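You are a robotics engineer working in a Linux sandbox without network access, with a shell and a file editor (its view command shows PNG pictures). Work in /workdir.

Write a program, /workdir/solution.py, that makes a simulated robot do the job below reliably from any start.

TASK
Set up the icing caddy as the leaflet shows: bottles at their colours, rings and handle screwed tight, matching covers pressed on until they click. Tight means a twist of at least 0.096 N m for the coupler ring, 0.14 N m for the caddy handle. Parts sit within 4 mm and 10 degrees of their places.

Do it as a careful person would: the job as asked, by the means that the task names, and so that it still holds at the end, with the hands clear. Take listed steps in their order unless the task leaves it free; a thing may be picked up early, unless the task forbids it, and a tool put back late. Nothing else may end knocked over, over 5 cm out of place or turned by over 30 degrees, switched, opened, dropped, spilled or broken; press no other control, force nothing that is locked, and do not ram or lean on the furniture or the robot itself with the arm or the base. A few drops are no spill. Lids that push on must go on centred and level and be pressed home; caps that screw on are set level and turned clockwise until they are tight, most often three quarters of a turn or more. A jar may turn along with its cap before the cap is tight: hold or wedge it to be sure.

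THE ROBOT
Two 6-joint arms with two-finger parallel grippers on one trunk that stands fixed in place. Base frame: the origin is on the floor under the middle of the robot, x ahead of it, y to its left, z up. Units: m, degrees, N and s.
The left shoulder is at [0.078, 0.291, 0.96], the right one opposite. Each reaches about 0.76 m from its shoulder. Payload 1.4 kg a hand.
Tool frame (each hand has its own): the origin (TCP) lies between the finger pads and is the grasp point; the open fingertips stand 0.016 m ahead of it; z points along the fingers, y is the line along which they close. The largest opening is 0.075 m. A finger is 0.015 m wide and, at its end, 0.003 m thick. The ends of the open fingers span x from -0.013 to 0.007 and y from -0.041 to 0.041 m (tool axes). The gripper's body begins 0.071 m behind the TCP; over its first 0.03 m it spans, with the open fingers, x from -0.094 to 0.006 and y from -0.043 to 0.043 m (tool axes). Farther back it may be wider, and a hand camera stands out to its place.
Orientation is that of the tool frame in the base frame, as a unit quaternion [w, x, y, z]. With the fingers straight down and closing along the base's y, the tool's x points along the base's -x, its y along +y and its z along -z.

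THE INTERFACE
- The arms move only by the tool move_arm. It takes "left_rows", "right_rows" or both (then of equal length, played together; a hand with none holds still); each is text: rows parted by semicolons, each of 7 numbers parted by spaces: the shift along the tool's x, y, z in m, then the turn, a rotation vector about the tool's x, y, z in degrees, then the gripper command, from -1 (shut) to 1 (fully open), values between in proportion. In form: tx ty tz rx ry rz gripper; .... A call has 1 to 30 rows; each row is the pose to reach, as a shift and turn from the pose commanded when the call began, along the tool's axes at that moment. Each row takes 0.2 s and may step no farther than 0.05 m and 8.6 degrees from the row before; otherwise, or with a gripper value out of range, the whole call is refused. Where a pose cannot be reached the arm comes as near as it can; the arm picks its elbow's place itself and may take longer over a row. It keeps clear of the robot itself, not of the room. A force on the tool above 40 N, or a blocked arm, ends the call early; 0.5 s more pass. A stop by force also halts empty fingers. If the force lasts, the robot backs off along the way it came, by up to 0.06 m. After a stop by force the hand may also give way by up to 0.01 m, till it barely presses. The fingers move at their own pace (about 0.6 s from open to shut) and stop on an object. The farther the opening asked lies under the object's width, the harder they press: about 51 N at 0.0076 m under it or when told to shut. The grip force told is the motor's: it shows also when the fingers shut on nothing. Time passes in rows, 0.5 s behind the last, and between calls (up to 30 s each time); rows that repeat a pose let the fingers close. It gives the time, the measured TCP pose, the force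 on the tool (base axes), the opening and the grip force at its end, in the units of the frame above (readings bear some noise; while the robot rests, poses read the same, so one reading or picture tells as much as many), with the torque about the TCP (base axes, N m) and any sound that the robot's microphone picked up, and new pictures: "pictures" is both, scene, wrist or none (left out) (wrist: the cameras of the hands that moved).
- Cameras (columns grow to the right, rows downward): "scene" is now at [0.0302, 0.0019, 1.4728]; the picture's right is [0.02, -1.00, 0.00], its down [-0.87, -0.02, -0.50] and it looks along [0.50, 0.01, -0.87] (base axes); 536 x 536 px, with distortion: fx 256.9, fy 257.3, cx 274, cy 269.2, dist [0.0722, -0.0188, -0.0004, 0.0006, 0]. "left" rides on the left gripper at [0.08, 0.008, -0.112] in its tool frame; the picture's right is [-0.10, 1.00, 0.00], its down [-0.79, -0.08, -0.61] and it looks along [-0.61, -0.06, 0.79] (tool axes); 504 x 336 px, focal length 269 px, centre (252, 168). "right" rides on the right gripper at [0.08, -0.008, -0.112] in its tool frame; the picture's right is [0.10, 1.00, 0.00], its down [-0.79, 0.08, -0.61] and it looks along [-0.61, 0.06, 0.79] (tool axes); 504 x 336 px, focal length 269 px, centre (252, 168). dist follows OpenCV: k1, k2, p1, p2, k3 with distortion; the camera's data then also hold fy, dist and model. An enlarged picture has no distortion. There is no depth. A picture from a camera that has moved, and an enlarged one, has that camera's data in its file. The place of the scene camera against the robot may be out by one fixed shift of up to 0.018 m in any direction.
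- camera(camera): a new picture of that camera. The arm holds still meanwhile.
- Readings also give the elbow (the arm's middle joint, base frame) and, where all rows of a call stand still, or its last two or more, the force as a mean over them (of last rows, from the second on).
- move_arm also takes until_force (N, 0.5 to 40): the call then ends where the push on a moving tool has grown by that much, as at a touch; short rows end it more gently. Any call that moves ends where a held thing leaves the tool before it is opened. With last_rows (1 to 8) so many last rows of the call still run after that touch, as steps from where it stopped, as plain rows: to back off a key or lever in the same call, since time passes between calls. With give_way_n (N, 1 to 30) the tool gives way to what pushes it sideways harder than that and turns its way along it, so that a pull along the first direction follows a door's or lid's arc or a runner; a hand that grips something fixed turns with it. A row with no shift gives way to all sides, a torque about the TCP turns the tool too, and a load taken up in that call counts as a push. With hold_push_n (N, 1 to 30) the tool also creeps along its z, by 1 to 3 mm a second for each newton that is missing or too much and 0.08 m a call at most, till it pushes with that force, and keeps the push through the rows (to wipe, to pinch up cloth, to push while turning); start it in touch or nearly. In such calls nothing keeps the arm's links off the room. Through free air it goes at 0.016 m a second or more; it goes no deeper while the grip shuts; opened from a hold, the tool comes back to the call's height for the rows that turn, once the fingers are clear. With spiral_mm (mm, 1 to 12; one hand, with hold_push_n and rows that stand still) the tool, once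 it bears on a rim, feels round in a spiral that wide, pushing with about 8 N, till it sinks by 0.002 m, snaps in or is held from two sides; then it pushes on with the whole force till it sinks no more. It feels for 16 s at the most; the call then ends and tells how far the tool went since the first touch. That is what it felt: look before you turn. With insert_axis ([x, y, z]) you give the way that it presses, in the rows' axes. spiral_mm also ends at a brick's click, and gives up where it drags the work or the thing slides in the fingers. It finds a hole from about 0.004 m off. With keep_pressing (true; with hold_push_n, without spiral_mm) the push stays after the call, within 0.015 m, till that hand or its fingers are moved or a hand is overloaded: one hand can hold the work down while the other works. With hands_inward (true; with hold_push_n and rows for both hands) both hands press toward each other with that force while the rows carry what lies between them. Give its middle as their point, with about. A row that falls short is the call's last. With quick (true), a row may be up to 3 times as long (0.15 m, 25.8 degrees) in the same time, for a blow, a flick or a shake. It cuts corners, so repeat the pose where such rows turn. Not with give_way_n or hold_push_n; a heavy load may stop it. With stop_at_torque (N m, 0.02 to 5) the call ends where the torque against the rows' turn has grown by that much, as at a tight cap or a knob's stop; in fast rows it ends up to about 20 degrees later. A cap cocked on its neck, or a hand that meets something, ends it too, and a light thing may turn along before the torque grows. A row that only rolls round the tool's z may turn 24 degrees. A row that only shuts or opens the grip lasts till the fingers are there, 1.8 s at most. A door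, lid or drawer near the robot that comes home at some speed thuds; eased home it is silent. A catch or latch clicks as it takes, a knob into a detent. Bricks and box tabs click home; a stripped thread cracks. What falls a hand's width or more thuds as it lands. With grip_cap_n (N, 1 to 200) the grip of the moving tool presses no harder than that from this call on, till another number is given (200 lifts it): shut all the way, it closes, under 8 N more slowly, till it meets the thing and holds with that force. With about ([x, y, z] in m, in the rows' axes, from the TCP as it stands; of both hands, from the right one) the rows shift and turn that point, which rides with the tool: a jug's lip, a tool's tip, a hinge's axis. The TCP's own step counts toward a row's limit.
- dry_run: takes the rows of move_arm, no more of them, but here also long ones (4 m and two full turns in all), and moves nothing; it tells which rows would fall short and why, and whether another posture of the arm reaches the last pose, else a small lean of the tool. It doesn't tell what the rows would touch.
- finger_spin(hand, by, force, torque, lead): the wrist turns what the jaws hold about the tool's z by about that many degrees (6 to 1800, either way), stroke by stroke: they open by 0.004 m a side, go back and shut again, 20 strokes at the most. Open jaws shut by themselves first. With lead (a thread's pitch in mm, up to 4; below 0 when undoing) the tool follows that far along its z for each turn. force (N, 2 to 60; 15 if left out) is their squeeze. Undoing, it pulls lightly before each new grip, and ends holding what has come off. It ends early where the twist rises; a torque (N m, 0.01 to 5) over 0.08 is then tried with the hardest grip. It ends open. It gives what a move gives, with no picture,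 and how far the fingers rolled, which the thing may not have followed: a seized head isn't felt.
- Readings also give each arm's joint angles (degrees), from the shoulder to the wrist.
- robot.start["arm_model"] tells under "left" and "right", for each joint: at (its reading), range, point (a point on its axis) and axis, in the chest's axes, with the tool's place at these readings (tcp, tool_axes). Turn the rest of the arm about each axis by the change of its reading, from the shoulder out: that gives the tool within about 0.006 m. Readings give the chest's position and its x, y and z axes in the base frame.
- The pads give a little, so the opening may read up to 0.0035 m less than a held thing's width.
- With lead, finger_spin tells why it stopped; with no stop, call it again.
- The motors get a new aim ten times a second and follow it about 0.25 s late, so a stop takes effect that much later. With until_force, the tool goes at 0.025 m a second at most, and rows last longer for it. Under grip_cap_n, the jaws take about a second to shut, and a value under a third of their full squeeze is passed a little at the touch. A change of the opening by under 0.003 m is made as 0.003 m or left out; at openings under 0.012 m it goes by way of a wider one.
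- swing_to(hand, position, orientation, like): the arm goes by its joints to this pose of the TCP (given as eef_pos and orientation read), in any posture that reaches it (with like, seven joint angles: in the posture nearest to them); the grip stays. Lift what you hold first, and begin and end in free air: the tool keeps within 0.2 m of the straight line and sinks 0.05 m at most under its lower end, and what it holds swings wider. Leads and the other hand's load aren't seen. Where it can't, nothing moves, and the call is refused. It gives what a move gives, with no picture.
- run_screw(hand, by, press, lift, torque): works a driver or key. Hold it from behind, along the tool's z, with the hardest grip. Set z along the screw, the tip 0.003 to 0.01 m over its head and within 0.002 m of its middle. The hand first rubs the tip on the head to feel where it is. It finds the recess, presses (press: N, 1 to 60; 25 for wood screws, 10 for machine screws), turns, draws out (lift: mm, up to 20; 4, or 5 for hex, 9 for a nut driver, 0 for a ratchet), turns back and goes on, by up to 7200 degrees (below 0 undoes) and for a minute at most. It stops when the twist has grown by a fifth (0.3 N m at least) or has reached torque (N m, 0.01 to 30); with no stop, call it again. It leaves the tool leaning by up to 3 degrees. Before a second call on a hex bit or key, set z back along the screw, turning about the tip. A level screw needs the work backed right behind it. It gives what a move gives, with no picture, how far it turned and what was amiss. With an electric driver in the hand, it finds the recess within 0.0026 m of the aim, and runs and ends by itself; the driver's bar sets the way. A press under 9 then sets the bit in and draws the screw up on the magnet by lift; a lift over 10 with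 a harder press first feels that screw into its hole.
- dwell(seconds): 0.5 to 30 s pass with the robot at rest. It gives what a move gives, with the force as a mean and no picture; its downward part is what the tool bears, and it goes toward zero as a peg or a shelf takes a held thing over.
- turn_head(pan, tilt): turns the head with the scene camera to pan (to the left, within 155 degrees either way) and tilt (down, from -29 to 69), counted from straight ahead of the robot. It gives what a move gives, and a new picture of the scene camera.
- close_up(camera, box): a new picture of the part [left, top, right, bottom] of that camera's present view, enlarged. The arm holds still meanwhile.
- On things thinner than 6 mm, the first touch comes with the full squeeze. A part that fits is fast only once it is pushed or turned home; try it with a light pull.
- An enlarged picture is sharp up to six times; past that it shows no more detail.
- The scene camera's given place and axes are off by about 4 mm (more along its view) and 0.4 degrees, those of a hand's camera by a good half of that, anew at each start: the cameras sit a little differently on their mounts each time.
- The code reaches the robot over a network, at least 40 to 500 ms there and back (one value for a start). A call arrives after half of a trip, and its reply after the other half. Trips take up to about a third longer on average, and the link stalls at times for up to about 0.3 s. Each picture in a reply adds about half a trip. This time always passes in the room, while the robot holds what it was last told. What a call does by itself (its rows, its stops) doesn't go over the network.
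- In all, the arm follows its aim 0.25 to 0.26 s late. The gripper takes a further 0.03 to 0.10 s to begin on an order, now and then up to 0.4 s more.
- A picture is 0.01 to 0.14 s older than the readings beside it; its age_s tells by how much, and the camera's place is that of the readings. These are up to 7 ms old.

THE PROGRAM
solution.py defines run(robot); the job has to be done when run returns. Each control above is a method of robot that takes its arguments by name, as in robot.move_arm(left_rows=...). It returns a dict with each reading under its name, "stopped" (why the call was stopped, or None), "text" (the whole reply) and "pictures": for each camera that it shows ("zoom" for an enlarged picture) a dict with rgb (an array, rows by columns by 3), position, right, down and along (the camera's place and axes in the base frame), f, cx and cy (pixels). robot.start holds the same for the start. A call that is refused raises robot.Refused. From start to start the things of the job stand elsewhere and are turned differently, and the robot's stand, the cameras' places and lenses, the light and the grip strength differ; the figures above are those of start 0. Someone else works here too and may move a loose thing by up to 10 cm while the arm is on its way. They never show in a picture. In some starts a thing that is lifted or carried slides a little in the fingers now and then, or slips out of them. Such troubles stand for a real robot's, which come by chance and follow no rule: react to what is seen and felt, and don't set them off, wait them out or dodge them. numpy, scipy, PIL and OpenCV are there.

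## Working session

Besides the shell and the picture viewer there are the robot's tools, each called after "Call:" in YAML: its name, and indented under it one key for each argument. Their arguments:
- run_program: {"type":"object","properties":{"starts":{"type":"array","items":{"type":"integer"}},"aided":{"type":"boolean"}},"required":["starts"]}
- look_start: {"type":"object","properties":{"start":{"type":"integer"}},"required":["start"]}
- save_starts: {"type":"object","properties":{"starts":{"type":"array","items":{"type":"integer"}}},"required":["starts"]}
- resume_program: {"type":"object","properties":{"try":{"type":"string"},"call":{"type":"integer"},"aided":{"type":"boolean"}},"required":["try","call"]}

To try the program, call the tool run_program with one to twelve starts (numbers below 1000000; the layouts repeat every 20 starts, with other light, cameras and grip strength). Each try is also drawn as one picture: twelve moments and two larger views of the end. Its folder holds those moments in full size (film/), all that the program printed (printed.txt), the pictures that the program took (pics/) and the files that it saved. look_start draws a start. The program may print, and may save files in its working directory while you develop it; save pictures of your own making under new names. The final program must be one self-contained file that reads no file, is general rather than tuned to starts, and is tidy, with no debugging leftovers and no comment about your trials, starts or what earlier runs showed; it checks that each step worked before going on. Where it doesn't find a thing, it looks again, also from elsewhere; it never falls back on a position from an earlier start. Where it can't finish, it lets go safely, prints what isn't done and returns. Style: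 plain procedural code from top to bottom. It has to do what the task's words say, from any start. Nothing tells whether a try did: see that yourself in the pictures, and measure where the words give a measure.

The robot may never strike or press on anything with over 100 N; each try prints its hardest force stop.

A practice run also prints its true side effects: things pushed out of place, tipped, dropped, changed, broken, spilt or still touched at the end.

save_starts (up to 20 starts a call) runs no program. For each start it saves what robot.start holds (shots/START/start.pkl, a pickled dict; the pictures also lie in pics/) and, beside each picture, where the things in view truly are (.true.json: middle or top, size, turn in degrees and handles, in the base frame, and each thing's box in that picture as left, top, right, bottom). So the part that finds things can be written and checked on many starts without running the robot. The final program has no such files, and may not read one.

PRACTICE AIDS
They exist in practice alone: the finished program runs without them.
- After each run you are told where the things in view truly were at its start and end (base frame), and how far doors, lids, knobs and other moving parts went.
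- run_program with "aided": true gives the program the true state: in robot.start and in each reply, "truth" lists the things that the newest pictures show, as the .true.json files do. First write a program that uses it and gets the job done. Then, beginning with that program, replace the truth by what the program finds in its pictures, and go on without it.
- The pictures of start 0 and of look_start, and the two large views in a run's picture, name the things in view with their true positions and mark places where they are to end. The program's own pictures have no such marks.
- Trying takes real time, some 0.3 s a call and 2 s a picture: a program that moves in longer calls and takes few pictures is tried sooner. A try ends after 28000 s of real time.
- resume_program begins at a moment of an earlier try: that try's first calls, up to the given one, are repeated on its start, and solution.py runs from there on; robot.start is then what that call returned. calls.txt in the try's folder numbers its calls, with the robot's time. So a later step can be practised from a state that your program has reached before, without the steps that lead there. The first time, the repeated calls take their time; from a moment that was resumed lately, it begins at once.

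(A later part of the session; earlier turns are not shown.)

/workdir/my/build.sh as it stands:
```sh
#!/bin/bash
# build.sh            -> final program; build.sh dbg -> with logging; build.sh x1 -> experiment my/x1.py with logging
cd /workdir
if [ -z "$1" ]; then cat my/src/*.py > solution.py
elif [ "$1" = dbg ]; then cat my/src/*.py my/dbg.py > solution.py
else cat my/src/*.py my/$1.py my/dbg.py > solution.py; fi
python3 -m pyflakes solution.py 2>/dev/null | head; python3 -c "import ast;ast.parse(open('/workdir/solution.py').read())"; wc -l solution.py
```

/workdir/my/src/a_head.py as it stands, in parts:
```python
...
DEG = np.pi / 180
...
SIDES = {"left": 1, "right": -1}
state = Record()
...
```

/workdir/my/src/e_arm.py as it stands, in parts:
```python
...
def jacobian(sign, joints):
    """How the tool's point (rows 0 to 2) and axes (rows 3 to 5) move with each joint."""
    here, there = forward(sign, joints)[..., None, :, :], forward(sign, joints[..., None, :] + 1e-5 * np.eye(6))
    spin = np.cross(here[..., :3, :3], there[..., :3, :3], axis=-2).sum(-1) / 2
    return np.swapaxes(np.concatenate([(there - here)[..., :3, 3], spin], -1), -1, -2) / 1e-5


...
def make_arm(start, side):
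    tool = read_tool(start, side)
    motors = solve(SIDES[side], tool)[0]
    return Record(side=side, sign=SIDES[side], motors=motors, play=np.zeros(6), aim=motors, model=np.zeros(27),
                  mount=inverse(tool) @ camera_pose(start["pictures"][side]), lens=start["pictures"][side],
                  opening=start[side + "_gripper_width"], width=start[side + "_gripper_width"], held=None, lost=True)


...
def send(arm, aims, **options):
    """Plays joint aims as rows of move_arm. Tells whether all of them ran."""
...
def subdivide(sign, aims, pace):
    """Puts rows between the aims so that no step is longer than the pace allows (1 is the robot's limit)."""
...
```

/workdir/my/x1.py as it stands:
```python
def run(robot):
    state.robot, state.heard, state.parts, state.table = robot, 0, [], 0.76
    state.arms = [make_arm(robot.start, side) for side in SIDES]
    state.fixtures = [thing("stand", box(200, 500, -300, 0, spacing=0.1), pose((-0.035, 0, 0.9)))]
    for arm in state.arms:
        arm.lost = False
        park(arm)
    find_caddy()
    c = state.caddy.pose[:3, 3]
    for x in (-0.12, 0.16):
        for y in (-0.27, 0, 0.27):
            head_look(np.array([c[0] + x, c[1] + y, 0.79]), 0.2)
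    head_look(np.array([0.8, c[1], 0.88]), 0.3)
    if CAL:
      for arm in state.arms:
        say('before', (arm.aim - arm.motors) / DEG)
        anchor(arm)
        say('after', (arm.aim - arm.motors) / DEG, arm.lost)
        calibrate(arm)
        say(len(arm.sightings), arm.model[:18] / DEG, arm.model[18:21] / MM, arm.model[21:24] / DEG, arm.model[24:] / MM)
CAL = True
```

```bash
cd /workdir && cat my/src/j_hand.py my/src/k_job.py my/dbg.py my/dev.py my/resume.py my/list.py my/mont.py
```

```text
# ---------------------------------------------------------------- taking and putting

GRIP_FORCE = 35


def reach(arm, tool, within=0.8 * MM, pace=0.4):
    """Glides to the pose and corrects what the joints' friction has left over."""
    for _ in range(4):
        if not glide(arm, tool, pace=pace):
            raise Trouble("the hand was stopped")
        if norm((tool_of(arm) - tool)[:3, 3]) < within:
            break
    say("  reach", _, (tool_of(arm) - tool)[:3, 3] / MM, round(norm(turn_vector(tool_of(arm)[:3, :3] @ tool[:3, :3].T)) / DEG, 2))


def set_fingers(arm, opening, force=GRIP_FORCE):
    arm.opening = opening
    send(arm, arm.aim[None], grip_cap_n=force)


def opening_for(arm, tools, width, part):
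    """The opening with most room on both sides of the fingers."""
    openings = np.minimum(width + np.array([20, 16, 12, 9, 6]) * MM, 75 * MM)
    things = everything(part)
    rooms = [min(hand_room(tools, opening, things, floor=False).min() + 1 * MM, (opening - width) / 2) for opening in openings]
    return openings[np.argmax(np.round(rooms, 3))]


def sight_loose(arm, part):
    """Looks at the part with the hand camera. Gives the correction to its pose."""
    picture = hand_look(arm, apply(part.pose, part.shape.middle), part.shape.size + 20 * MM)
    frames = [part.pose] + best_scans(picture, part.shape, [part.pose], 12 * MM, 1, others=screens(part))
    fits = [fit([picture], part.shape, part.pose, rest_doubt(part, part.pose, 3), 4 * MM, screens(part), start=frame) for frame in frames]
    found = max(fits, key=lambda one: one.support)
    note(picture, [(part.shape, found.pose)], "loose")
    say("  loose", name(part), round(found.support, 2), found.count, (found.pivot - apply(part.pose, part.shape.middle)) / MM, turn_vector(found.pose[:3, :3] @ part.pose[:3, :3].T) / DEG)
    if found.support < 0.3:
        raise Trouble(f"the {name(part)} is not where it was")
    correction, part.pose = found.pose @ inverse(part.pose), found.pose
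    return correction


def close_on(arm, part, width, force=GRIP_FORCE):
    set_fingers(arm, 0, force)
    say("  width", round(arm.width / MM, 1), round(width / MM, 1))
    if not -5 * MM < arm.width - width < 4 * MM:
        raise Trouble(f"the fingers did not get the {name(part)}")
    grip = inverse(tool_of(arm)) @ part.pose
    across = grip[:3, :3] @ np.round(unit(grip[1, :3] * ([0, 0, 1] if abs(grip[1, 2]) > 0.7 else [1, 1, 0])), 9)
    middle = apply(grip, UP * np.clip(inverse(grip)[2, 3], 0, part.shape.height))
    grip = turned(grip, between(across, np.array([0, 1, 0])), middle)
    arm.held, arm.grip = part, shifted(grip, [0, -(apply(grip, part.shape.middle) if abs(grip[1, 2]) > 0.7 else middle)[1], 0])


def pick(part, leg):
    arm, grip = leg.arm, leg.grip
    way = line(backed(leg.pick, grip.back), leg.pick, 20 * MM)
    set_fingers(arm, opening_for(arm, way, grip.width, part))
    travel(arm, joints_for(arm, backed(leg.pick, grip.back))[0])
    tool = sight_loose(arm, part) @ leg.pick
    skin = apply(tool, hand_skin(arm.opening))
    tool = shifted(tool, UP * max((ground(skin) - skin[:, 2]).max() + 1.5 * MM, 0))
    arm.retreat = backed(tool, grip.back)
    reach(arm, backed(tool, grip.back - 12 * MM), 3 * MM)
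    reach(arm, tool)
    close_on(arm, part, grip.width)
    arm.retreat = None
    if not glide(arm, shifted(tool_of(arm), UP * 35 * MM), pace=0.3):
        raise Trouble(f"the {name(part)} did not come up")


def held_pose(arm):
    return tool_of(arm) @ arm.grip


def sight_held(arm, picture):
    """Measures how the part lies in the fingers: it can slide and turn between them, but hardly sideways."""
    part, tool = arm.held, tool_of(arm)
    expected = tool @ arm.grip
    fits = []
    for angle in (0, 10, -10, 22, -22, 40, -40):
        prior = doubt([2 + abs(angle), 0.7, 2 + abs(angle)], [0.7, 2 + abs(angle), 0.7], tool[:3, :3])
        start = turned(expected, tool[:3, 1] * angle * DEG, tool[:3, 3])
        start = best_scans(picture, part.shape, [start], 10 * MM, 1)[0] if angle else start
        fits.append(fit([picture], part.shape, expected, prior, 4 * MM, screens(), tool[:3, 3], start))
        if fits[0].support > 0.5:
            break
    found = max(fits, key=lambda one: one.support)
    change = inverse(tool) @ found.pose @ inverse(arm.grip)
    say("  held", round(found.support, 2), found.count, len(fits), change[:3, 3] / MM, turn_vector(change[:3, :3]) / DEG)
    if found.support > 0.25:
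        arm.grip = inverse(tool) @ found.pose
    return found.pose


def aligned(frame, goal, square):
    """The goal, spun about its axis to come nearest to the frame; a square part only by quarter turns."""
    near = turn(between(frame[:3, 2], goal[:3, 2])) @ frame[:3, :3]
    spin = turn_vector(goal[:3, :3].T @ near)[2]
    return goal @ pose(axes=turn(UP * (np.round(spin / (np.pi / 2)) * np.pi / 2 if square else spin)))


def let_go(arm, back):
    """Opens the fingers and draws them out."""
    part, tool = arm.held, tool_of(arm)
    part.pose = held_pose(arm)
    way = line(tool, backed(tool, back), 20 * MM)
    set_fingers(arm, opening_for(arm, way, arm.width + 1 * MM, part))
    arm.held = None
    glide(arm, way[-1], pace=0.4)


def put_down(part, leg):
    """Puts the part on the ground, to be taken anew with another grip."""
    arm = leg.arm
    travel(arm, joints_for(arm, shifted(leg.put, UP * 35 * MM))[0])
    picture = hand_look(arm, apply(held_pose(arm), part.shape.middle), part.shape.size + 15 * MM)
    note(picture, [(part.shape, sight_held(arm, picture))], "held")
    frame = settle(part.shape, aligned(held_pose(arm), leg.frame, leg.grip.flat))
    tool = frame @ inverse(arm.grip)
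    reach(arm, shifted(tool, UP * 6 * MM), 2 * MM)
    glide(arm, shifted(tool, -UP * 2.5 * MM), pace=0.1)
    say("  put", (tool_of(arm) - tool)[:3, 3] / MM)
    let_go(arm, leg.grip.back)
    part.pose = settle(part.shape, part.pose)


# ---------------------------------------------------------------- fitting a part

def joined(things):
    """Several things as one shape, in the world frame."""
    edges = [np.column_stack([apply(one.pose, one.shape.edges[:, :3]),
                              (one.shape.edges[:, 3:12].reshape(-1, 3) @ one.pose[:3, :3].T).reshape(-1, 9),
                              one.shape.edges[:, 12]]) for one in things]
    return Record(edges=np.vstack(edges), hulls=hulls_of(things))


def sight_seat(arm, seat):
    """Sees the held part and its seat in one picture. Gives the seat's pose as this hand finds it."""
    part, mouth = arm.held, apply(seat.pose, UP * seat.depth)
    foot = held_pose(arm)[:3, 3]
    picture = hand_look(arm, (foot + mouth) / 2 + UP * min(part.shape.height, 0.06) / 4, seat.view)
    frame = sight_held(arm, picture)
    shape, others = joined(seat.base), screens(*seat.base) + placed(part.shape.hulls, frame)
    found = fit([picture], shape, np.eye(4), doubt(2, 0.4), 3.5 * MM, others, mouth)
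    note(picture, [(part.shape, frame), (shape, found.pose)], "seat")
    say("  seat", round(found.support, 2), found.count, (found.pivot - mouth) / MM, turn_vector(found.pose[:3, :3]) / DEG)
    return shifted(seat.pose, found.pivot - mouth if found.support > 0.3 else np.zeros(3))


def lower(arm, seat, goal, height, force=0):
    """Takes the held part straight down to a height over its goal. Gives the height that it has reached."""
    tool = shifted(goal, UP * height) @ inverse(arm.grip)
    if not glide(arm, tool, step=4 * MM, pace=0.1, push=-UP * force):
        raise Trouble(f"the {name(arm.held)} was stopped on its way in")
    say("  lower", round(height / MM, 1), force, (held_pose(arm) - goal)[:3, 3] / MM, arm.force)
    return held_pose(arm)[2, 3] - goal[2, 3]


def insert(part, leg, seat):
    arm = leg.arm
    travel(arm, joints_for(arm, shifted(leg.put, UP * seat.lift))[0])
    for height in (seat.depth + 9 * MM, seat.depth + 4 * MM):
        goal = aligned(held_pose(arm), seat.pose, leg.grip.flat)
        if height > seat.depth + 5 * MM:
            reach(arm, shifted(goal, UP * height) @ inverse(arm.grip), 3 * MM)
        goal = aligned(held_pose(arm), sight_seat(arm, seat), leg.grip.flat)
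        reach(arm, shifted(goal, UP * (seat.depth + 4 * MM)) @ inverse(arm.grip))
    lower(arm, seat, goal, max(seat.depth - 8 * MM, 0))
    lower(arm, seat, goal, 0)
    for force in seat.forces:
        lower(arm, seat, goal, held_pose(arm)[2, 3] - goal[2, 3] - 0.5 * MM, force)
    sight_seat(arm, seat)
    lower(arm, seat, goal, held_pose(arm)[2, 3] - goal[2, 3])
    let_go(arm, leg.grip.back)
    part.place, part.pose = seat, seat.pose
# ---------------------------------------------------------------- the job

def seat_for(kind, colour):
    """Where a part is to end, what it sits on, how deep it goes in, and from how high it is brought."""
    caddy = state.caddy
    stack = [part for part in state.parts if part.place and part.place.colour == colour]
    base, offset, depth, lift, view, forces = {
        "brush": lambda: ([caddy], BRUSH_HOLE - UP * 20 * MM, 20, 35, 70, (3,)),
        "bottle": lambda: ([caddy], state.sockets[colour] - UP * 24 * MM, 24, 38, 90, (3,)),
        "tip": lambda: (stack, UP * 99.7 * MM, 11, 25, 40, (3,)),
        "ring": lambda: (stack, UP * 90 * MM, 48, 62, 45, (3,)),
        "cover": lambda: (stack, UP * 104 * MM, 34, 48, 50, (3, 10, 20, 28)),
        "handle": lambda: ([caddy], np.zeros(3), 14, 135, 100, (3,))}[kind]()
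    return Record(colour=colour, base=base, pose=base[0].pose @ pose(offset), depth=depth * MM, lift=lift * MM, view=view * MM, forces=forces)


def fit_part(kind, colour):
    checkpoint(kind, colour)
    survey()
    seat = seat_for(kind, colour)
    parts = [part for part in state.parts if part.kind == kind and part.colour in (None, colour)
             and part.place is None and part.pose is not None]
    part = min(parts, key=lambda one: (tilt_of(one.pose) > 0.3, one.pose[0, 3]))
    for _ in range(4):
        leg = plan(part, seat.pose, seat.lift)
        say("PLAN", name(part), leg.arm.side, round(np.arctan2(leg.grip.tool[0, 2], -leg.grip.tool[2, 2]) / DEG), round(leg.total, 1), leg.legs, joints_for(leg.arm, leg.pick)[0] // DEG, joints_for(leg.arm, leg.put)[0] // DEG)
        for arm in state.arms:
            if arm is not leg.arm:
                park(arm)
        pick(part, leg)
        if leg.last:
            return insert(part, leg, seat)
        put_down(part, leg)
        survey()


def prepare(robot):
    state.robot, state.heard, state.parts, state.table, state.white = robot, 0, [], 0.76, {}
    state.arms = [make_arm(robot.start, side) for side in SIDES]
    state.fixtures = [thing("stand", box(200, 500, -300, 0, spacing=0.1), pose((-0.035, 0, 0.9)))]
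    for arm in state.arms:
        arm.lost = False
        park(arm)
    find_caddy()
    find_fixtures()
    state.parts = [thing(kind, SHAPES[kind], None, colour) for kind in ("bottle", "cover") for colour in COLOURS]
    state.parts += [thing(kind, SHAPES[kind], None) for kind in ["handle", "brush"] + ["tip"] * 4 + ["ring"] * 4]
    survey()
    for arm in state.arms:
        calibrate(arm)


def steps():
    far_first = sorted(COLOURS, key=lambda colour: -state.sockets[colour][0])
    return [("brush", None)] + [(kind, colour) for kind in ("bottle", "tip") for colour in far_first]


def run(robot):
    if not resumed(robot):
        prepare(robot)
    for kind, colour in steps():
        if not any(part.kind == kind and part.place and part.place.colour == colour for part in state.parts):
            fit_part(kind, colour)
    checkpoint("end", None)

# ======== development only
import pickle, time, traceback
np.set_printoptions(precision=2, suppress=True, linewidth=200)
class Logged:
    def __init__(s, robot):
        s.r = robot; s.start = robot.start; s.Refused = robot.Refused; s.log = [('start', {}, s.strip(robot.start))]; s.truth = robot.start.get('truth'); s.last = robot.start; s.waited = 0
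    def strip(s, r):
        r = dict(r)
        if 'pictures' in r: r['pictures'] = {k: {**v, 'rgb': cv2.imencode('.png', v['rgb'])[1]} for k, v in r['pictures'].items()}
        return r
    def __getattr__(s, name):
        def call(**k):
            t = time.time()
            try: r = getattr(s.r, name)(**k)
            except s.Refused as e:
                s.log.append((name, k, {'refused': str(e)})); print('REFUSED', name, e); raise
            s.waited += time.time() - t
            s.log.append((name, k, s.strip(r)))
            if 't' in r: s.last = r
            if r.get('truth') is not None: s.truth = r['truth']
            if r.get('stopped') or any('out of reach' in key for key in r): print(f'  [{len(s.log)-1}] STOP', r.get('stopped'), [key for key in r if 'reach' in key])
            for key in r:
                if 'sound' in key or 'micro' in key or 'heard' in key: print(f'  [{len(s.log)-1}]', key, r[key])
            return r
        return call
def say(*a): print(f'[{len(state.robot.log)-1}]', *a)
_run = run
def run(robot):
    logged = robot if type(robot).__name__ == 'Replay' else Logged(robot); t = time.time()
    try: _run(logged)
    except Exception: print(traceback.format_exc()[-1500:])
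    finally:
        print('real time', round(time.time() - t), 'robot', round(logged.waited), 'calls', len(logged.log), 'sim', logged.last['t'])
        if logged is not robot: pickle.dump(logged.log, open('log.pkl', 'wb'))
import base64, os, zlib
RESUME = None
def checkpoint(*label):
    r = state.robot
    if type(r).__name__ == 'Replay': return
    d = {k: v for k, v in state.__dict__.items() if k != 'robot'}
    os.makedirs('ck', exist_ok=True); n = len(r.log) - 1 + getattr(state, 'offset', 0)
    pickle.dump(d, open(f'ck/{n}.pkl', 'wb')); print(f'=== CHECKPOINT {n}', *label, 't', round(r.last['t']))
def resumed(robot):
    if RESUME is None: return False
    state.__dict__.update(pickle.loads(zlib.decompress(base64.b64decode(RESUME[1])))); state.robot = robot; state.offset = RESUME[0]
    for p in state.parts: p.shape = SHAPES[p.kind]
    return True
def note(picture, items, label):
    im = cv2.resize((np.clip(picture.rgb, 0, 1) ** 0.8 * 255).astype(np.uint8)[..., ::-1], None, fx=1.5, fy=1.5, interpolation=cv2.INTER_CUBIC)
    for (shape, frame), col in zip(items, [(255, 0, 255), (255, 255, 0), (0, 255, 0)]):
        for u, v in (visible_edges(picture, shape, frame, [])[1] * 1.5).astype(int): im[max(v - 1, 0):v + 1, max(u - 1, 0):u + 1] = col
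    os.makedirs('dbg', exist_ok=True); n = len(state.robot.log) - 1
    cv2.imwrite(f'dbg/{n:04d}_{label}.jpg', im)
    pickle.dump((picture.pose, picture.blockers, [f for s, f in items]), open(f'dbg/{n:04d}_{label}.pkl', 'wb'))
import sys,glob,pickle,json,time
sys.path.insert(0,'/workdir/my')
from mont import montage
def load(names=None):
    ns={}
    for f in sorted(glob.glob('/workdir/my/src/*.py')):
        if names is None or f.split('/')[-1][0] in names: exec(compile(open(f).read(),f,'exec'),ns)
    return ns
import numpy as np, cv2
np.set_printoptions(precision=4,suppress=True,linewidth=180)
def camT(c):
    R=np.column_stack([c['right'],c['down'],c['along']]); u,_,v=np.linalg.svd(R); M=np.eye(4); M[:3,:3]=u@v; M[:3,3]=c['position']; return M
def canvas(pic,k=1,gamma=1): return cv2.resize((np.clip(pic.rgb,0,1)**gamma*255).astype(np.uint8)[...,::-1],None,fx=k,fy=k,interpolation=cv2.INTER_CUBIC)
def dots(im,uv,k=1,col=(255,0,255)):
    for u,v in uv*k:
        if 1<=u<im.shape[1]-1 and 1<=v<im.shape[0]-1: im[int(v-.5):int(v-.5)+2,int(u-.5):int(u-.5)+2]=col
    return im
def crop(im,uv,size):
    c=((uv.min(0)+uv.max(0))/2).astype(int); h=int(max(np.ptp(uv,axis=0).max()*.6,10))
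    p=cv2.copyMakeBorder(im,h,h,h,h,cv2.BORDER_CONSTANT); return cv2.resize(p[c[1]:c[1]+2*h,c[0]:c[0]+2*h],(size,size),interpolation=cv2.INTER_AREA)
def readpic(path):
    d=json.load(open(path.replace('.png','.json'))); d={k:(np.array(v) if isinstance(v,list) else v) for k,v in d.items()}
    d['rgb']=cv2.imread(path)[...,::-1].copy(); return d
def getlog(run):
    L=pickle.load(open(f'/workdir/runs/{run}/log.pkl','rb'))
    for n,k,r in L:
        for v in r.get('pictures',{}).values(): v['rgb']=cv2.imdecode(v['rgb'],1)
    return L
class Replay:
    class Refused(Exception): pass
    def __init__(s,L): s.L=L; s.start=L[0][2]; s.log=[L[0]]; s.last=s.start; s.waited=0; s.truth=None
    def __getattr__(s,name):
        def call(**k):
            i=len(s.log)
            if i>=len(s.L): raise SystemExit('log ends')
            if s.L[i][0]!=name: raise SystemExit(f'call {i}: log has {s.L[i][0]}, program asks {name}')
            s.log.append(s.L[i]); r=s.L[i][2]
            if 'refused' in r: raise s.Refused(r['refused'])
            if 't' in r: s.last=r
            if r.get('truth') is not None: s.truth=r['truth']
            return r
        return call
RUNS=['011_start18']+[f'012_start{s}' for s in (0,1,2,3,6,8,10,11,12,14,15,16)]
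def truths(L):
    seen={}
    for n,k,r in L:
        for t in r.get('truth') or []: seen[(t['name'],tuple(t['centre']))]=t
    return list(seen.values())
def setup(ns,run):
    """state as after find_caddy, plus the survey pictures"""
    L=getlog(run); st=ns['state']; st.__dict__.clear()
    st.arms=[]; st.parts=[]; st.fixtures=[]; st.heard=0; st.white={}
    i=[n for n,k,r in L].index('turn_head'); st.robot=Replay([L[0]]+L[i:]); ns['find_caddy']()
    pics=[ns['make_picture'](r['pictures']['zoom'],st.head_error@ns['camera_pose'](r['pictures']['zoom']),'scene',[]) for n,k,r in L[i+1:i+10]]
    return L,pics
def to_world(ns,L):
    ts=truths(L); cy=min(t['centre'][1] for t in ts if 'ring' in t['name'] and abs(t['centre'][0]-.485)<.002)+.31
    return ns['state'].caddy.pose@np.linalg.inv(ns['pose']((0.475,cy,0.796)))
def moves(ns,L):
    """per move_arm call: index, side, motors before, aims of all rows, motors after, reply, kwargs"""
    g=ns; aim={s:g['read_tool'](L[0][2],s) for s in g['SIDES']}; q={s:g['solve'](g['SIDES'][s],aim[s])[0] for s in aim}; out=[]
    for i,(n,k,r) in enumerate(L):
        if 'refused' in r: continue
        if n=='move_arm':
            s='left' if 'left_rows' in k else 'right'; rows=np.array([x.split() for x in k[s+'_rows'].split(';')],float)
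            T=aim[s]@g['pose'](rows[:,:3],g['turn'](rows[:,3:6]*np.pi/180)); a=g['solve'](g['SIDES'][s],T)[0]; a0=g['solve'](g['SIDES'][s],aim[s])[0]
            now=g['read_tool'](r,s); q1=g['solve'](g['SIDES'][s],now)[0]
            stop=bool(r['stopped']) or any('out of reach' in x for x in r)
            out.append(dict(i=i,side=s,q0=q[s],a0=a0,aims=a,q1=q1,r=r,k=k,stop=stop,grip=rows[-1,6])); aim[s]=now if stop else T[-1]; q[s]=q1
        if n=='swing_to':
            s=k['hand']; w,x,y,z=k['orientation']; aim[s]=g['pose'](k['position'],g['Rotation'].from_quat([x,y,z,w]).as_matrix()); q[s]=g['solve'](g['SIDES'][s],g['read_tool'](r,s))[0]
    return out
class Plot:
    def __init__(s,xl,yl,title='',w=270,h=230,gx=None,gy=None):
        s.im=np.full((h,w,3),255,np.uint8); s.xl,s.yl=xl,yl
        for v in np.arange(np.ceil(xl[0]/gx)*gx,xl[1],gx) if gx else []: cv2.line(s.im,s.px(v,yl[0]),s.px(v,yl[1]),(120,)*3 if abs(v)<1e-9 else (220,)*3)
        for v in np.arange(np.ceil(yl[0]/gy)*gy,yl[1],gy) if gy else []: cv2.line(s.im,s.px(xl[0],v),s.px(xl[1],v),(120,)*3 if abs(v)<1e-9 else (220,)*3)
        cv2.putText(s.im,title,(3,12),0,.4,(0,0,0)); cv2.rectangle(s.im,(0,0),(w-1,h-1),(0,0,0))
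    def px(s,x,y): return int((x-s.xl[0])/(s.xl[1]-s.xl[0])*s.im.shape[1]),int((s.yl[1]-y)/(s.yl[1]-s.yl[0])*s.im.shape[0])
    def dot(s,x,y,c=(255,0,0),r=2): cv2.circle(s.im,s.px(x,y),r,c,-1)
# resume.py RUN N : appends the checkpoint to solution.py
import sys,pickle,zlib,base64,numpy as np
run,n=sys.argv[1],int(sys.argv[2])
d=pickle.load(open(f'/workdir/runs/{run}/ck/{n}.pkl','rb'))
open('/workdir/solution.py','a').write(f'\nRESUME = ({n}, {base64.b64encode(zlib.compress(pickle.dumps(d)))!r})\n')
import json,glob
for s in range(20):
    seen={}
    for f in glob.glob(f'shots/{s}/pics/*.true.json'):
        for t in json.load(open(f))['things']:
            seen[(t['name'],tuple(t['centre']))]=t
    print('START',s, len(seen))
    line=[]
    for k in sorted(seen):
        t=seen[k]
        n=t['name'].replace(' icing bottle','B').replace(' tip cover','C').replace('coupler ','').replace('icing ','')
        c=t['centre']
        line.append(f"{n}({c[0]:.3f},{c[1]:.3f},{c[2]:.3f}|y{t['yaw']:.0f}"+(f" T{t['tilt']}" if t['tilt'] else '')+')')
        extra=set(t)-{'name','centre','size','yaw','tilt','foot_top_z','box'}
        if extra: print(t)
    print('  '+' '.join(line))
import sys, cv2, numpy as np
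def montage(files, out, cols=2, scale=1.0, label=True):
    ims=[cv2.imread(f) if isinstance(f,str) else f for f in files]
    ims=[cv2.resize(i,None,fx=scale,fy=scale,interpolation=cv2.INTER_CUBIC if scale>1 else cv2.INTER_AREA) for i in ims]
    h=max(i.shape[0] for i in ims); w=max(i.shape[1] for i in ims)
    rows=(len(ims)+cols-1)//cols
    M=np.zeros((rows*h,cols*w,3),np.uint8)
    for k,i in enumerate(ims):
        r,c=divmod(k,cols); M[r*h:r*h+i.shape[0],c*w:c*w+i.shape[1]]=i
        if label and isinstance(files[k],str):
            cv2.putText(M,'/'.join(files[k].split('/')[-3:]).replace('/pics','').replace('.png',''),(c*w+3,r*h+14),0,0.45,(0,255,255),1)
    cv2.imwrite(out,M)
if __name__=='__main__':
    montage(sys.argv[4:],sys.argv[1],int(sys.argv[2]),float(sys.argv[3]))
```

```bash
cd /workdir && ls runs/ runs/013_start7 runs/013_start7/film && cat runs/013_start7/printed.txt | cut -c1-200 | head -150
```

```text
runs/:
002_start1
003_start1
004_start0
004_start10
004_start2
004_start3
004_start4
004_start5
004_start6
004_start7
004_start8
004_start9
005_start1
005_start8
006_start1
007_start15
008_start15
009_start15
010_start1
010_start18
011_start18
012_start0
012_start1
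012_start10
012_start11
012_start12
012_start14
012_start15
012_start16
012_start2
012_start3
012_start6
012_start8
013_start19
013_start7

runs/013_start7:
calls.txt
ck
dbg
film
film.png
log.pkl
pics
printed.txt
solution.py

runs/013_start7/film:
00_0s.png
01_19s.png
02_68s.png
03_105s.png
04_131s.png
05_175s.png
06_209s.png
07_262s.png
08_308s.png
09_381s.png
10_449s.png
11_532s.png
[12] search red bottle 0.63 (array([0.36, 0.14, 0.76]), np.float64(0.0))
[12] search yellow bottle 0.69 (array([0.54, 0.25, 0.77]), np.float64(0.0))
[12] search green bottle 0.65 (array([0.54, 0.17, 0.77]), np.float64(0.0))
[12] search blue bottle 0.66 (array([0.35, 0.21, 0.76]), np.float64(0.0))
[12] search red cover 0.71 (array([ 0.56, -0.23,  0.77]), np.float64(0.0))
[12] search yellow cover 0.8 (array([ 0.63, -0.12,  0.79]), np.float64(89.0))
[12] search green cover 0.74 (array([ 0.56, -0.29,  0.77]), np.float64(0.0))
[12] search blue cover 0.72 (array([ 0.56, -0.17,  0.77]), np.float64(0.0))
[12] search handle 0.51 (array([0.42, 0.24, 0.78]), np.float64(91.0))
[12] search brush 0.66 (array([0.54, 0.32, 0.77]), np.float64(0.0))
[12] search tip 0.6 (array([ 0.33, -0.21,  0.76]), np.float64(0.0))
[12] search tip 0.58 (array([ 0.42, -0.29,  0.77]), np.float64(0.0))
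[12] search tip 0.51 (array([ 0.67, -0.22,  0.78]), np.float64(107.0))
[12] search tip 0.41 (array([ 0.51, -0.17,  0.79]), np.float64(100.0))
[12] search ring 0.59 (array([ 0.49, -0.11,  0.77]), np.float64(0.0))
[12] search ring 0.57 (array([ 0.49, -0.29,  0.77]), np.float64(0.0))
[12] search ring 0.56 (array([ 0.45, -0.23,  0.77]), np.float64(0.0))
[12] search ring 0.52 (array([ 0.49, -0.17,  0.77]), np.float64(0.0))
=== CHECKPOINT 54 brush None t 145
[59] check tip 0.25
[65] search tip 0.48 (array([ 0.39, -0.31,  0.79]), np.float64(114.0))
[65] PLAN brush left 40 3.0 1 [ -5.  28. 112.  -1.  87.  -4.] [ 39.  21. 120.  -2.  96.   7.]
[68]   loose brush 0.63 98 [-1.65 -0.63 -0.7 ] [ 0.18 -0.01  0.  ]
[70]   reach 1 [1.07 0.62 0.81] 0.23
[74]   reach 3 [-2.02 -0.18 -0.96] 0.3
[75]   width 9.0 9.6
[78]   reach 0 [-1.58  0.91 -2.15] 0.62
[79]   held 0.76 86 1 [ 1.55 -0.48  1.31] [0.03 1.84 0.07]
[79]   seat 0.73 376 [-0.64 -1.52  0.69] [-0.22  0.1  -0.06]
[82]   reach 2 [ 0.69  0.11 -0.05] 0.22
[83]   held 0.76 83 1 [-0.75 -0.06  0.75] [ 0.02 -0.04  0.02]
[83]   seat 0.73 374 [1.24 0.72 0.9 ] [-0.37  0.12  0.32]
[87]   reach 3 [-0.87  1.18 -0.42] 0.23
[88]   lower 12.0 0 [ 3.91 -1.98 18.57] [-2.7  0.6  3.4]
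[89]   lower 0.0 0 [ 6.75 -3.98 17.28] [-3.7  2.9 10. ]
[90]   lower 16.8 3 [ 5.78 -3.07 18.85] [0.3 0.3 0.5]
[91]   held 0.79 74 1 [-0.1   0.01  0.15] [ 0.    0.45 -0.01]
[91]   seat 0.73 372 [-1.39 -0.61 -0.36] [-0.19  0.33 -0.1 ]
[92]   lower 19.1 0 [ 0.51 -1.04 19.52] [ 0.7  0.2 -0.9]
=== CHECKPOINT 94 bottle red t 213
[100] check tip 0.35
[106] search tip 0.46 (array([ 0.44, -0.14,  0.77]), np.float64(0.0))
[106] PLAN red bottle left 30 3.1 1 [ 32.  10. 135.   8. 107.  31.] [ 29.  42.  81.  29. 104.  25.]
[109]   loose red bottle 0.65 270 [ 0.06  0.81 -2.26] [ 0.13  0.32 -2.31]
[110]   reach 0 [-0.86  0.48 -1.28] 0.31
[114]   reach 3 [-1.05 -1.04 -0.86] 0.39
[115]   width 39.3 41.0
[121]   reach 3 [-3.94  2.36 -6.62] 1.38
[122]   held 0.59 197 1 [-1.39 -0.44  2.3 ] [ 0.4   2.22 -0.24]
[122]   seat 0.66 134 [ 0.41 -0.28  0.72] [ 0.07 -0.   -0.06]
[126]   reach 3 [-2.86  2.07 -4.02] 1.03
[127]   held 0.57 203 1 [ 0.05 -0.1  -0.18] [ 0.16  0.02 -0.2 ]
[127]   seat 0.65 137 [0.82 0.36 0.42] [-0.05 -0.02 -0.05]
[131]   reach 3 [-1.89  0.24 -1.08] 0.43
[132]   lower 16.0 0 [ 0.11  1.11 13.07] [ 1.  -0.6  0.5]
[133]   lower 0.0 0 [ 0.48  1.76 -1.61] [ 1.1 -0.8  2.7]
[134]   lower -2.1 3 [-0.97 -1.33 -2.87] [1.5 0.4 6.1]
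[135]   held 0.66 147 1 [-0.92  0.    0.63] [-0.11 -0.49  0.11]
[135]   seat 0.57 168 [-1.11 -2.95 -1.07] [ 0.27  0.31 -0.67]
[136]   lower -1.8 0 [ 1.7  -1.13 -1.92] [-3.   1.6  0.2]
=== CHECKPOINT 138 bottle yellow t 284
[144] PLAN yellow bottle left 30 3.2 1 [  6.  32. 100.  16.  95.   8.] [ 37.  54.  59.  41. 107.  33.]
[147]   loose yellow bottle 0.67 237 [ 1.87  2.17 -4.02] [ 0.04  0.19 -3.14]
[148]   reach 0 [-0.47 -0.61 -1.9 ] 0.29
[152]   reach 3 [-0.5  -0.45  0.58] 0.45
[153]   width 39.1 41.0
[156]   reach 0 [-1.29  1.87  0.19] 0.59
[157]   held 0.62 218 1 [-1.32 -0.42  1.67] [-0.3   2.17 -0.07]
[157]   seat 0.71 68 [-0.22  0.09  0.73] [-0.03 -0.    0.04]
[161]   reach 3 [-2.06  0.98 -1.91] 0.66
[162]   held 0.64 211 1 [-0.5  -0.11  0.34] [-0.08  0.37 -0.1 ]
[162]   seat 0.73 81 [ 0.24 -1.26  1.35] [-0.18 -0.03 -0.01]
[166]   reach 3 [-0.36 -0.18  2.29] 0.16
[167]   lower 16.0 0 [-3.46  2.18 20.66] [-0.1  1.3  5.1]
[168]   lower 0.0 0 [ 1.93 -1.8  -2.78] [ 0.6 -0.2  1.8]
[169]   lower -3.3 3 [ 1.07 -1.93 -3.54] [ 1.3 -0.8  3.4]
[170]   held 0.67 161 1 [-0.62  0.01 -0.23] [ 0.03  0.07 -0.16]
[170]   seat 0.73 96 [-2.24 -1.68 -1.11] [-0.22  0.19 -0.1 ]
[171]   lower -2.5 0 [ 1.42 -2.37 -2.33] [ 0.5  1.7 -0.1]
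=== CHECKPOINT 173 bottle green t 341
[179] PLAN green bottle left 30 3.2 1 [16. 35. 94. 19. 99. 16.] [ 26.  33.  95.  36.  63. -61.]
[182]   loose green bottle 0.63 232 [ 1.43  1.84 -4.24] [ 0.03  0.17 -2.44]
[184]   reach 1 [ 0.41  0.38 -1.37] 0.11
[188]   reach 3 [-0.3   2.94 -0.59] 0.63
[189]   width 39.1 41.0
[194]   reach 2 [-0.56  0.21 -0.35] 0.18
[195]   held 0.6 198 1 [-1.87 -0.13  1.45] [-0.58  2.57  0.1 ]
[195]   seat 0.68 132 [-0.04 -1.14  0.7 ] [-0.44  0.09 -0.08]
[199]   reach 3 [-1.44 -0.2  -1.61] 0.42
[200]   held 0.61 197 1 [-0.15  0.08  0.11] [-0.26  0.16  0.07]
[200]   seat 0.66 126 [-1.16 -2.87  0.62] [-0.46  0.01 -0.24]
[204]   reach 3 [ 1.73  0.81 -0.15] 0.54
[205]   lower 16.0 0 [-0.39 -0.09 13.43] [ 1.4  1.5 -1. ]
[206]   lower 0.0 0 [-0.31  0.07 -1.14] [0.6 1.  2.5]
[207]   lower -1.6 3 [-1.67 -0.46 -2.54] [0.2 0.5 5.8]
[208]   held 0.67 147 1 [-2.19 -0.39  1.63] [ 0.3  -1.3  -0.39]
[208]   seat 0.69 163 [-1.44 -1.23 -1.22] [-0.28  0.14 -0.15]
[209]   lower -1.7 0 [-0.11 -1.8  -2.27] [-1.5 -0.2 -0.4]
=== CHECKPOINT 211 bottle blue t 402
[215] check tip 0.45
[216] PLAN blue bottle right 40 3.4 1 [ 57.  60.  56.  30.  65. -34.] [ 30.  36.  94.  25.  56. -52.]
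[219]   loose blue bottle 0.69 252 [-1.26  5.08 -1.14] [ 0.06  0.46 -2.74]
[220]   reach 0 [-1.74  0.21  0.03] 0.34
[221]   reach 0 [ 0.15 -0.2   0.67] 0.33
[222]   width 39.3 41.0
[225]   reach 0 [-1.33 -1.82 -1.76] 1.0
[226]   held 0.57 189 1 [-1.17  0.07  0.27] [0.03 1.42 0.22]
[226]   seat 0.69 114 [-1.45  0.73  0.04] [0.39 0.02 0.16]
[230]   reach 3 [ 0.66 -1.75 -1.83] 0.68
[231]   held 0.58 191 1 [-0.68  0.08  0.54] [ 0.12  0.36 -0.01]
[231]   seat 0.69 122 [-0.83  0.7   0.77] [ 0.4   0.07 -0.07]
[235]   reach 3 [-0.62 -2.66 -1.75] 0.73
[236]   lower 16.0 0 [-1.21 -0.36 21.29] [ 1.2 -0.2  5.6]
[237]   lower 0.0 0 [-1.63  8.51  2.13] [-0.7  3.2  0.5]
[238]   lower 1.6 3 [-1.26  7.76  0.13] [-0.7  1.3 -1.8]
[239]   held 0.69 132 1 [-2.08 -0.03 -0.57] [ 0.09  3.09 -0.02]
[239]   seat 0.7 143 [-0.74 -2.4  -0.81] [ 0.18  0.22 -0.38]
[240]   lower 2.1 0 [-0.44  6.12  1.25] [ 2.7  4.  -2.5]
=== CHECKPOINT 242 tip red t 460
[247] PLAN tip left 30 5.0 1 [63. 57. 68. 23. 91.  2.] [26. 35. 79. 34. 88. -4.]
[250]   loose tip 0.73 91 [ 0.91 -3.68  0.42] [-0.09  0.16 -0.  ]
[251]   reach 0 [0.06 1.47 0.27] 0.24
[255]   reach 3 [-0.94  0.19 -0.87] 0.22
  [256] STOP stopped in row 1 (left hand): the force on the tool passed its limit at 40 N (the readings are from after the stop); the commanded pose is now the measured one []
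[256]   width 22.6 23.6
[260]   reach 0 [-0.89  0.32  0.27] 0.33
[261]   held 0.51 75 1 [-1.82  0.51 -1.83] [ 0.26  0.25 -0.18]
[261]   seat 0.62 130 [ 0.3  -0.36  0.24] [0.13 0.15 0.01]
[265]   reach 3 [ 1.49 -0.3   0.05] 0.46
[266]   held 0.51 66 1 [-1.04 -0.73 -1.95] [-0.02 -0.97  0.05]
[266]   seat 0.6 127 [-0.69 -0.34 -1.21] [ 0.14  0.22 -0.01]
[270]   reach 3 [-0.29  0.71 -0.64] 0.21
[271]   lower 3.0 0 [-0.35  0.94  5.65] [-0.4 -0.4  1.3]
[272]   lower 0.0 0 [-2.56  1.46 -1.52] [-0.9  0.   0.9]
[273]   lower -2.0 3 [ 0.16  1.87 -2.73] [-1.2  0.3  7.2]
[274]   held 0.77 48 1 [-0.93 -0.22 -0.55] [-0.12  1.24  0.08]
[274]   seat 0.65 86 [-0.09  1.12 -0.98] [0.04 0.07 0.02]
[275]   lower -0.7 0 [0.05 0.82 0.54] [ 3.5 -1.1  0.9]
=== CHECKPOINT 277 tip yellow t 518
[282] PLAN tip right 30 4.9 1 [  9.  20. 131.   3. 109.  35.] [33. 44. 65. 39. 91.  2.]
[285]   loose tip 0.29 90 [9.2  3.78 1.49] [ 0.03 -0.01  0.  ]
Traceback (most recent call last):
  File "solution.py", line 1375, in run
    try: _run(logged)
         ~~~~^^^^^^^^
  File "solution.py", line 1343, in run
    fit_part(kind, colour)
    ~~~~~~~~^^^^^^^^^^^^^^
  File "solution.py", line 1310, in fit_part
    pick(part, leg)
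```

View /workdir/start0/pics/000_scene.png

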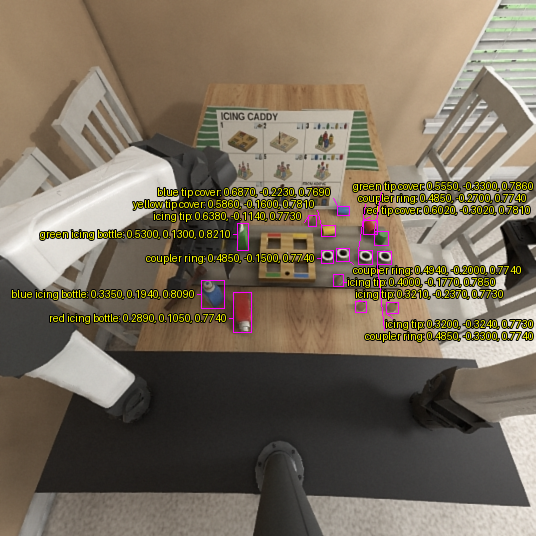

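```bash
cd /workdir && cat > my/x2.py <<'EOF'

def run(robot):
    state.robot, state.heard = robot, 0
    state.arms = [make_arm(robot.start, side) for side in SIDES]
    rng = np.random.default_rng(1)
    out = []
    arm = state.arms[0]
    def go(rows):
        send(arm, np.array(rows)); r = robot.last
        return np.array(r['left_joint angles'])[[0, 1, 3, 4, 5, 6]], np.array(r['left_eef_pos'])
    for base in ([30, 25, 75, 25, 100, 25], [10, 10, 110, 5, 70, -40]):
        base = np.array(base) * DEG
        go(subdivide(1, [arm.aim, base], 0.7))
        band = np.array([0.25, 0.25 + 1.5 * abs(jacobian(1, base)[2, 1]), 0.7, 0.6, 0.45, 0.3]) * DEG
        def dither(a0, a1, n, hold, signs):
            return [base + band * signs * a * (-1) ** k for k, a in enumerate(np.linspace(a0, a1, n)) for _ in range(hold)] + [base]
        methods = {'none': lambda s: [base], 'f12': lambda s: dither(2.2, 0.8, 12, 1, s), 'f20': lambda s: dither(3.5, 1.0, 20, 1, s), 's10': lambda s: dither(1.9, 0.6, 10, 2, s)}
        for m, f in methods.items():
            for k in range(6):
                s = rng.choice([-1, 1], 6)
                q, p = go([base + 2 * DEG * rng.choice([-1, 1], 6)] * 3 + [base] + f(s))
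                out.append((m, base, q, p, s))
        for hold in (1, 2):
            for A in (1, 1.5, 2, 2.5, 3):
                q0, p0 = go(dither(2.2, 0.6, 14, 2, 1))
                q, p = go([base + band * A] * hold + [base])
                out.append((f'pulse{hold}_{A}', base, q - q0, p - p0, band))
    pickle.dump(out, open('out.pkl', 'wb'))
EOF
my/build.sh x2
```

```text
1427 solution.py
```

Call:
run_program:
  starts: [1,8]
  aided: true

```text
start 1: the program ran to its end; ended at 20 s after 9 calls; force stops 0; side effects: none; picture: runs/014_start1/film.png
truly, at the start (base frame, m): red icing bottle middle [0.425, 0.18, 0.821], turned -90.0 degrees; icing tip middle [0.36, -0.034, 0.773], turned -61.0 degrees; yellow icing bottle middle [0.685, 0.203, 0.802], turned -10.0 degrees; icing tip middle [0.437, -0.245, 0.785], turned 68.0 degrees; green icing bottle middle [0.53, 0.18, 0.821], turned -90.0 degrees; icing tip middle [0.662, -0.021, 0.764], turned -93.0 degrees; blue icing bottle middle [0.425, 0.26, 0.821], turned -90.0 degrees; icing tip middle [0.36, -0.208, 0.773], turned -161.0 degrees; tip brush middle [0.53, 0.33, 0.82], turned -90.0 degrees; coupler ring middle [0.485, -0.1, 0.774], turned -90.0 degrees; red tip cover middle [0.555, -0.22, 0.786], turned -90.0 degrees; coupler ring middle [0.501, -0.16, 0.774], turned 54.0 degrees; yellow tip cover middle [0.619, -0.127, 0.781], turned 0.0 degrees; coupler ring middle [0.485, -0.22, 0.774], turned -90.0 degrees; green tip cover middle [0.555, -0.28, 0.786], turned -90.0 degrees; coupler ring middle [0.485, -0.28, 0.774], turned -90.0 degrees
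truly, at the end (base frame, m): red icing bottle middle [0.425, 0.18, 0.821], turned -90.0 degrees; icing tip middle [0.36, -0.034, 0.773], turned -61.0 degrees; yellow icing bottle middle [0.685, 0.203, 0.802], turned -10.0 degrees; icing tip middle [0.437, -0.245, 0.785], turned 68.0 degrees; green icing bottle middle [0.53, 0.18, 0.821], turned -90.0 degrees; icing tip middle [0.662, -0.021, 0.764], turned -93.0 degrees; blue icing bottle middle [0.425, 0.26, 0.821], turned -90.0 degrees; icing tip middle [0.36, -0.208, 0.773], turned -161.0 degrees; tip brush middle [0.53, 0.33, 0.82], turned -90.0 degrees; coupler ring middle [0.485, -0.1, 0.774], turned -90.0 degrees; red tip cover middle [0.555, -0.22, 0.786], turned -90.0 degrees; coupler ring middle [0.501, -0.16, 0.774], turned 54.0 degrees; yellow tip cover middle [0.619, -0.127, 0.781], turned 0.0 degrees; coupler ring middle [0.485, -0.22, 0.774], turned -90.0 degrees; green tip cover middle [0.555, -0.28, 0.786], turned -90.0 degrees; coupler ring middle [0.485, -0.28, 0.774], turned -90.0 degrees
REFUSED move_arm row 6 steps farther than a row can; nothing moved
Traceback (most recent call last):
  File "solution.py", line 1403, in run
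    try: _run(logged)
         ~~~~^^^^^^^^
  File "solution.py", line 1365, in run
    q, p = go([base + 2 * DEG * rng.choice([-1, 1], 6)] * 3 + [base] + f(s))
           ~~^^^^^^^^^^^^^^^^^^^^^^^^^^^^^^^^^^^^^^^^^^^^^^^^^^^^^^^^^^^^^^^
  File "solution.py", line 1353, in go
    send(arm, np.array(rows)); r = robot.last
    ~~~~^^^^^^^^^^^^^^^^^^^^^
  File "solution.py", line 500, in send
    reply = state.robot.move_arm(**{arm.side + "_rows": text}, **options)
  File "solution.py", line 1387, in call
    try: r = getattr(s.r, name)(**k)
             ~~~~~~~~~~~~~~~~~~^^^^^
Refused: row 6 steps farther than a row can; nothing moved

real time 15 robot 15 calls 10 sim 19.7

start 8: the program ran to its end; ended at 18 s after 9 calls; force stops 0; side effects: none; picture: runs/014_start8/film.png
truly, at the start (base frame, m): red icing bottle middle [0.425, 0.13, 0.821], turned -90.0 degrees; icing tip middle [0.355, -0.081, 0.773], turned 69.0 degrees; yellow icing bottle middle [0.53, 0.21, 0.821], turned -90.0 degrees; icing tip middle [0.414, -0.264, 0.785], turned 105.0 degrees; green icing bottle middle [0.693, 0.113, 0.798], turned 174.0 degrees; icing tip middle [0.315, -0.265, 0.773], turned -27.0 degrees; blue icing bottle middle [0.425, 0.21, 0.821], turned -90.0 degrees; icing tip middle [0.415, -0.33, 0.785], turned -90.0 degrees; tip brush middle [0.53, 0.28, 0.82], turned -90.0 degrees; coupler ring middle [0.485, -0.15, 0.774], turned -90.0 degrees; red tip cover middle [0.604, -0.251, 0.781], turned 0.0 degrees; coupler ring middle [0.485, -0.21, 0.774], turned -90.0 degrees; yellow tip cover middle [0.555, -0.15, 0.786], turned -90.0 degrees; coupler ring middle [0.485, -0.27, 0.774], turned -90.0 degrees; green tip cover middle [0.649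, -0.304, 0.769], turned -1.0 degrees; coupler ring middle [0.485, -0.33, 0.774], turned -90.0 degrees
truly, at the end (base frame, m): red icing bottle middle [0.425, 0.13, 0.821], turned -90.0 degrees; icing tip middle [0.355, -0.081, 0.773], turned 69.0 degrees; yellow icing bottle middle [0.53, 0.21, 0.821], turned -90.0 degrees; icing tip middle [0.414, -0.264, 0.785], turned 105.0 degrees; green icing bottle middle [0.693, 0.113, 0.798], turned 174.0 degrees; icing tip middle [0.315, -0.265, 0.773], turned -27.0 degrees; blue icing bottle middle [0.425, 0.21, 0.821], turned -90.0 degrees; icing tip middle [0.415, -0.33, 0.785], turned -90.0 degrees; tip brush middle [0.53, 0.28, 0.82], turned -90.0 degrees; coupler ring middle [0.485, -0.15, 0.774], turned -90.0 degrees; red tip cover middle [0.604, -0.251, 0.781], turned 0.0 degrees; coupler ring middle [0.485, -0.21, 0.774], turned -90.0 degrees; yellow tip cover middle [0.555, -0.15, 0.786], turned -90.0 degrees; coupler ring middle [0.485, -0.27, 0.774], turned -90.0 degrees; green tip cover middle [0.649, -0.304, 0.769], turned -1.0 degrees; coupler ring middle [0.485, -0.33, 0.774], turned -90.0 degrees
REFUSED move_arm row 6 steps farther than a row can; nothing moved
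Traceback (most recent call last):
  File "solution.py", line 1403, in run
    try: _run(logged)
         ~~~~^^^^^^^^
  File "solution.py", line 1365, in run
    q, p = go([base + 2 * DEG * rng.choice([-1, 1], 6)] * 3 + [base] + f(s))
           ~~^^^^^^^^^^^^^^^^^^^^^^^^^^^^^^^^^^^^^^^^^^^^^^^^^^^^^^^^^^^^^^^
  File "solution.py", line 1353, in go
    send(arm, np.array(rows)); r = robot.last
    ~~~~^^^^^^^^^^^^^^^^^^^^^
  File "solution.py", line 500, in send
    reply = state.robot.move_arm(**{arm.side + "_rows": text}, **options)
  File "solution.py", line 1387, in call
    try: r = getattr(s.r, name)(**k)
             ~~~~~~~~~~~~~~~~~~^^^^^
Refused: row 6 steps farther than a row can; nothing moved

real time 14 robot 14 calls 10 sim 18.1
```

```bash
cd /workdir && sed -i 's/s = rng.choice(\[-1, 1\], 6)$/s = rng.choice([-1, 1]) * np.array([1, 1, -1, -1, 1, 1])/; s/dither(2.2, 0.6, 14, 2, 1)/dither(2.2, 0.6, 14, 2, np.array([1, 1, -1, -1, 1, 1]))/; s/\[base + band \* A\] \* hold/[base + band * A * np.array([1, 1, -1, -1, 1, 1])] * hold/; s/base + 2 \* DEG \* rng/base + 1.8 * DEG * rng/' my/x2.py && my/build.sh x2
```

```text
1427 solution.py
```

Call:
run_program:
  starts: [1]
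  aided: true

```text
start 1: the program ran to its end; ended at 373 s after 90 calls; force stops 0; side effects: none; picture: runs/015_start1/film.png
truly, at the start (base frame, m): red icing bottle middle [0.425, 0.18, 0.821], turned -90.0 degrees; icing tip middle [0.36, -0.034, 0.773], turned -61.0 degrees; yellow icing bottle middle [0.685, 0.203, 0.802], turned -10.0 degrees; icing tip middle [0.437, -0.245, 0.785], turned 68.0 degrees; green icing bottle middle [0.53, 0.18, 0.821], turned -90.0 degrees; icing tip middle [0.662, -0.021, 0.764], turned -93.0 degrees; blue icing bottle middle [0.425, 0.26, 0.821], turned -90.0 degrees; icing tip middle [0.36, -0.208, 0.773], turned -161.0 degrees; tip brush middle [0.53, 0.33, 0.82], turned -90.0 degrees; coupler ring middle [0.485, -0.1, 0.774], turned -90.0 degrees; red tip cover middle [0.555, -0.22, 0.786], turned -90.0 degrees; coupler ring middle [0.501, -0.16, 0.774], turned 54.0 degrees; yellow tip cover middle [0.619, -0.127, 0.781], turned 0.0 degrees; coupler ring middle [0.485, -0.22, 0.774], turned -90.0 degrees; green tip cover middle [0.555, -0.28, 0.786], turned -90.0 degrees; coupler ring middle [0.485, -0.28, 0.774], turned -90.0 degrees
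truly, at the end (base frame, m): red icing bottle middle [0.425, 0.18, 0.821], turned -90.0 degrees; icing tip middle [0.36, -0.034, 0.773], turned -61.0 degrees; yellow icing bottle middle [0.685, 0.203, 0.802], turned -10.0 degrees; icing tip middle [0.437, -0.245, 0.785], turned 68.0 degrees; green icing bottle middle [0.53, 0.18, 0.821], turned -90.0 degrees; icing tip middle [0.662, -0.021, 0.764], turned -93.0 degrees; blue icing bottle middle [0.425, 0.26, 0.821], turned -90.0 degrees; icing tip middle [0.36, -0.208, 0.773], turned -161.0 degrees; tip brush middle [0.53, 0.33, 0.82], turned -90.0 degrees; coupler ring middle [0.485, -0.1, 0.774], turned -90.0 degrees; red tip cover middle [0.555, -0.22, 0.786], turned -90.0 degrees; coupler ring middle [0.501, -0.16, 0.774], turned 54.0 degrees; yellow tip cover middle [0.619, -0.127, 0.781], turned 0.0 degrees; coupler ring middle [0.485, -0.22, 0.774], turned -90.0 degrees; green tip cover middle [0.555, -0.28, 0.786], turned -90.0 degrees; coupler ring middle [0.485, -0.28, 0.774], turned -90.0 degrees
real time 264 robot 264 calls 91 sim 372.6
```

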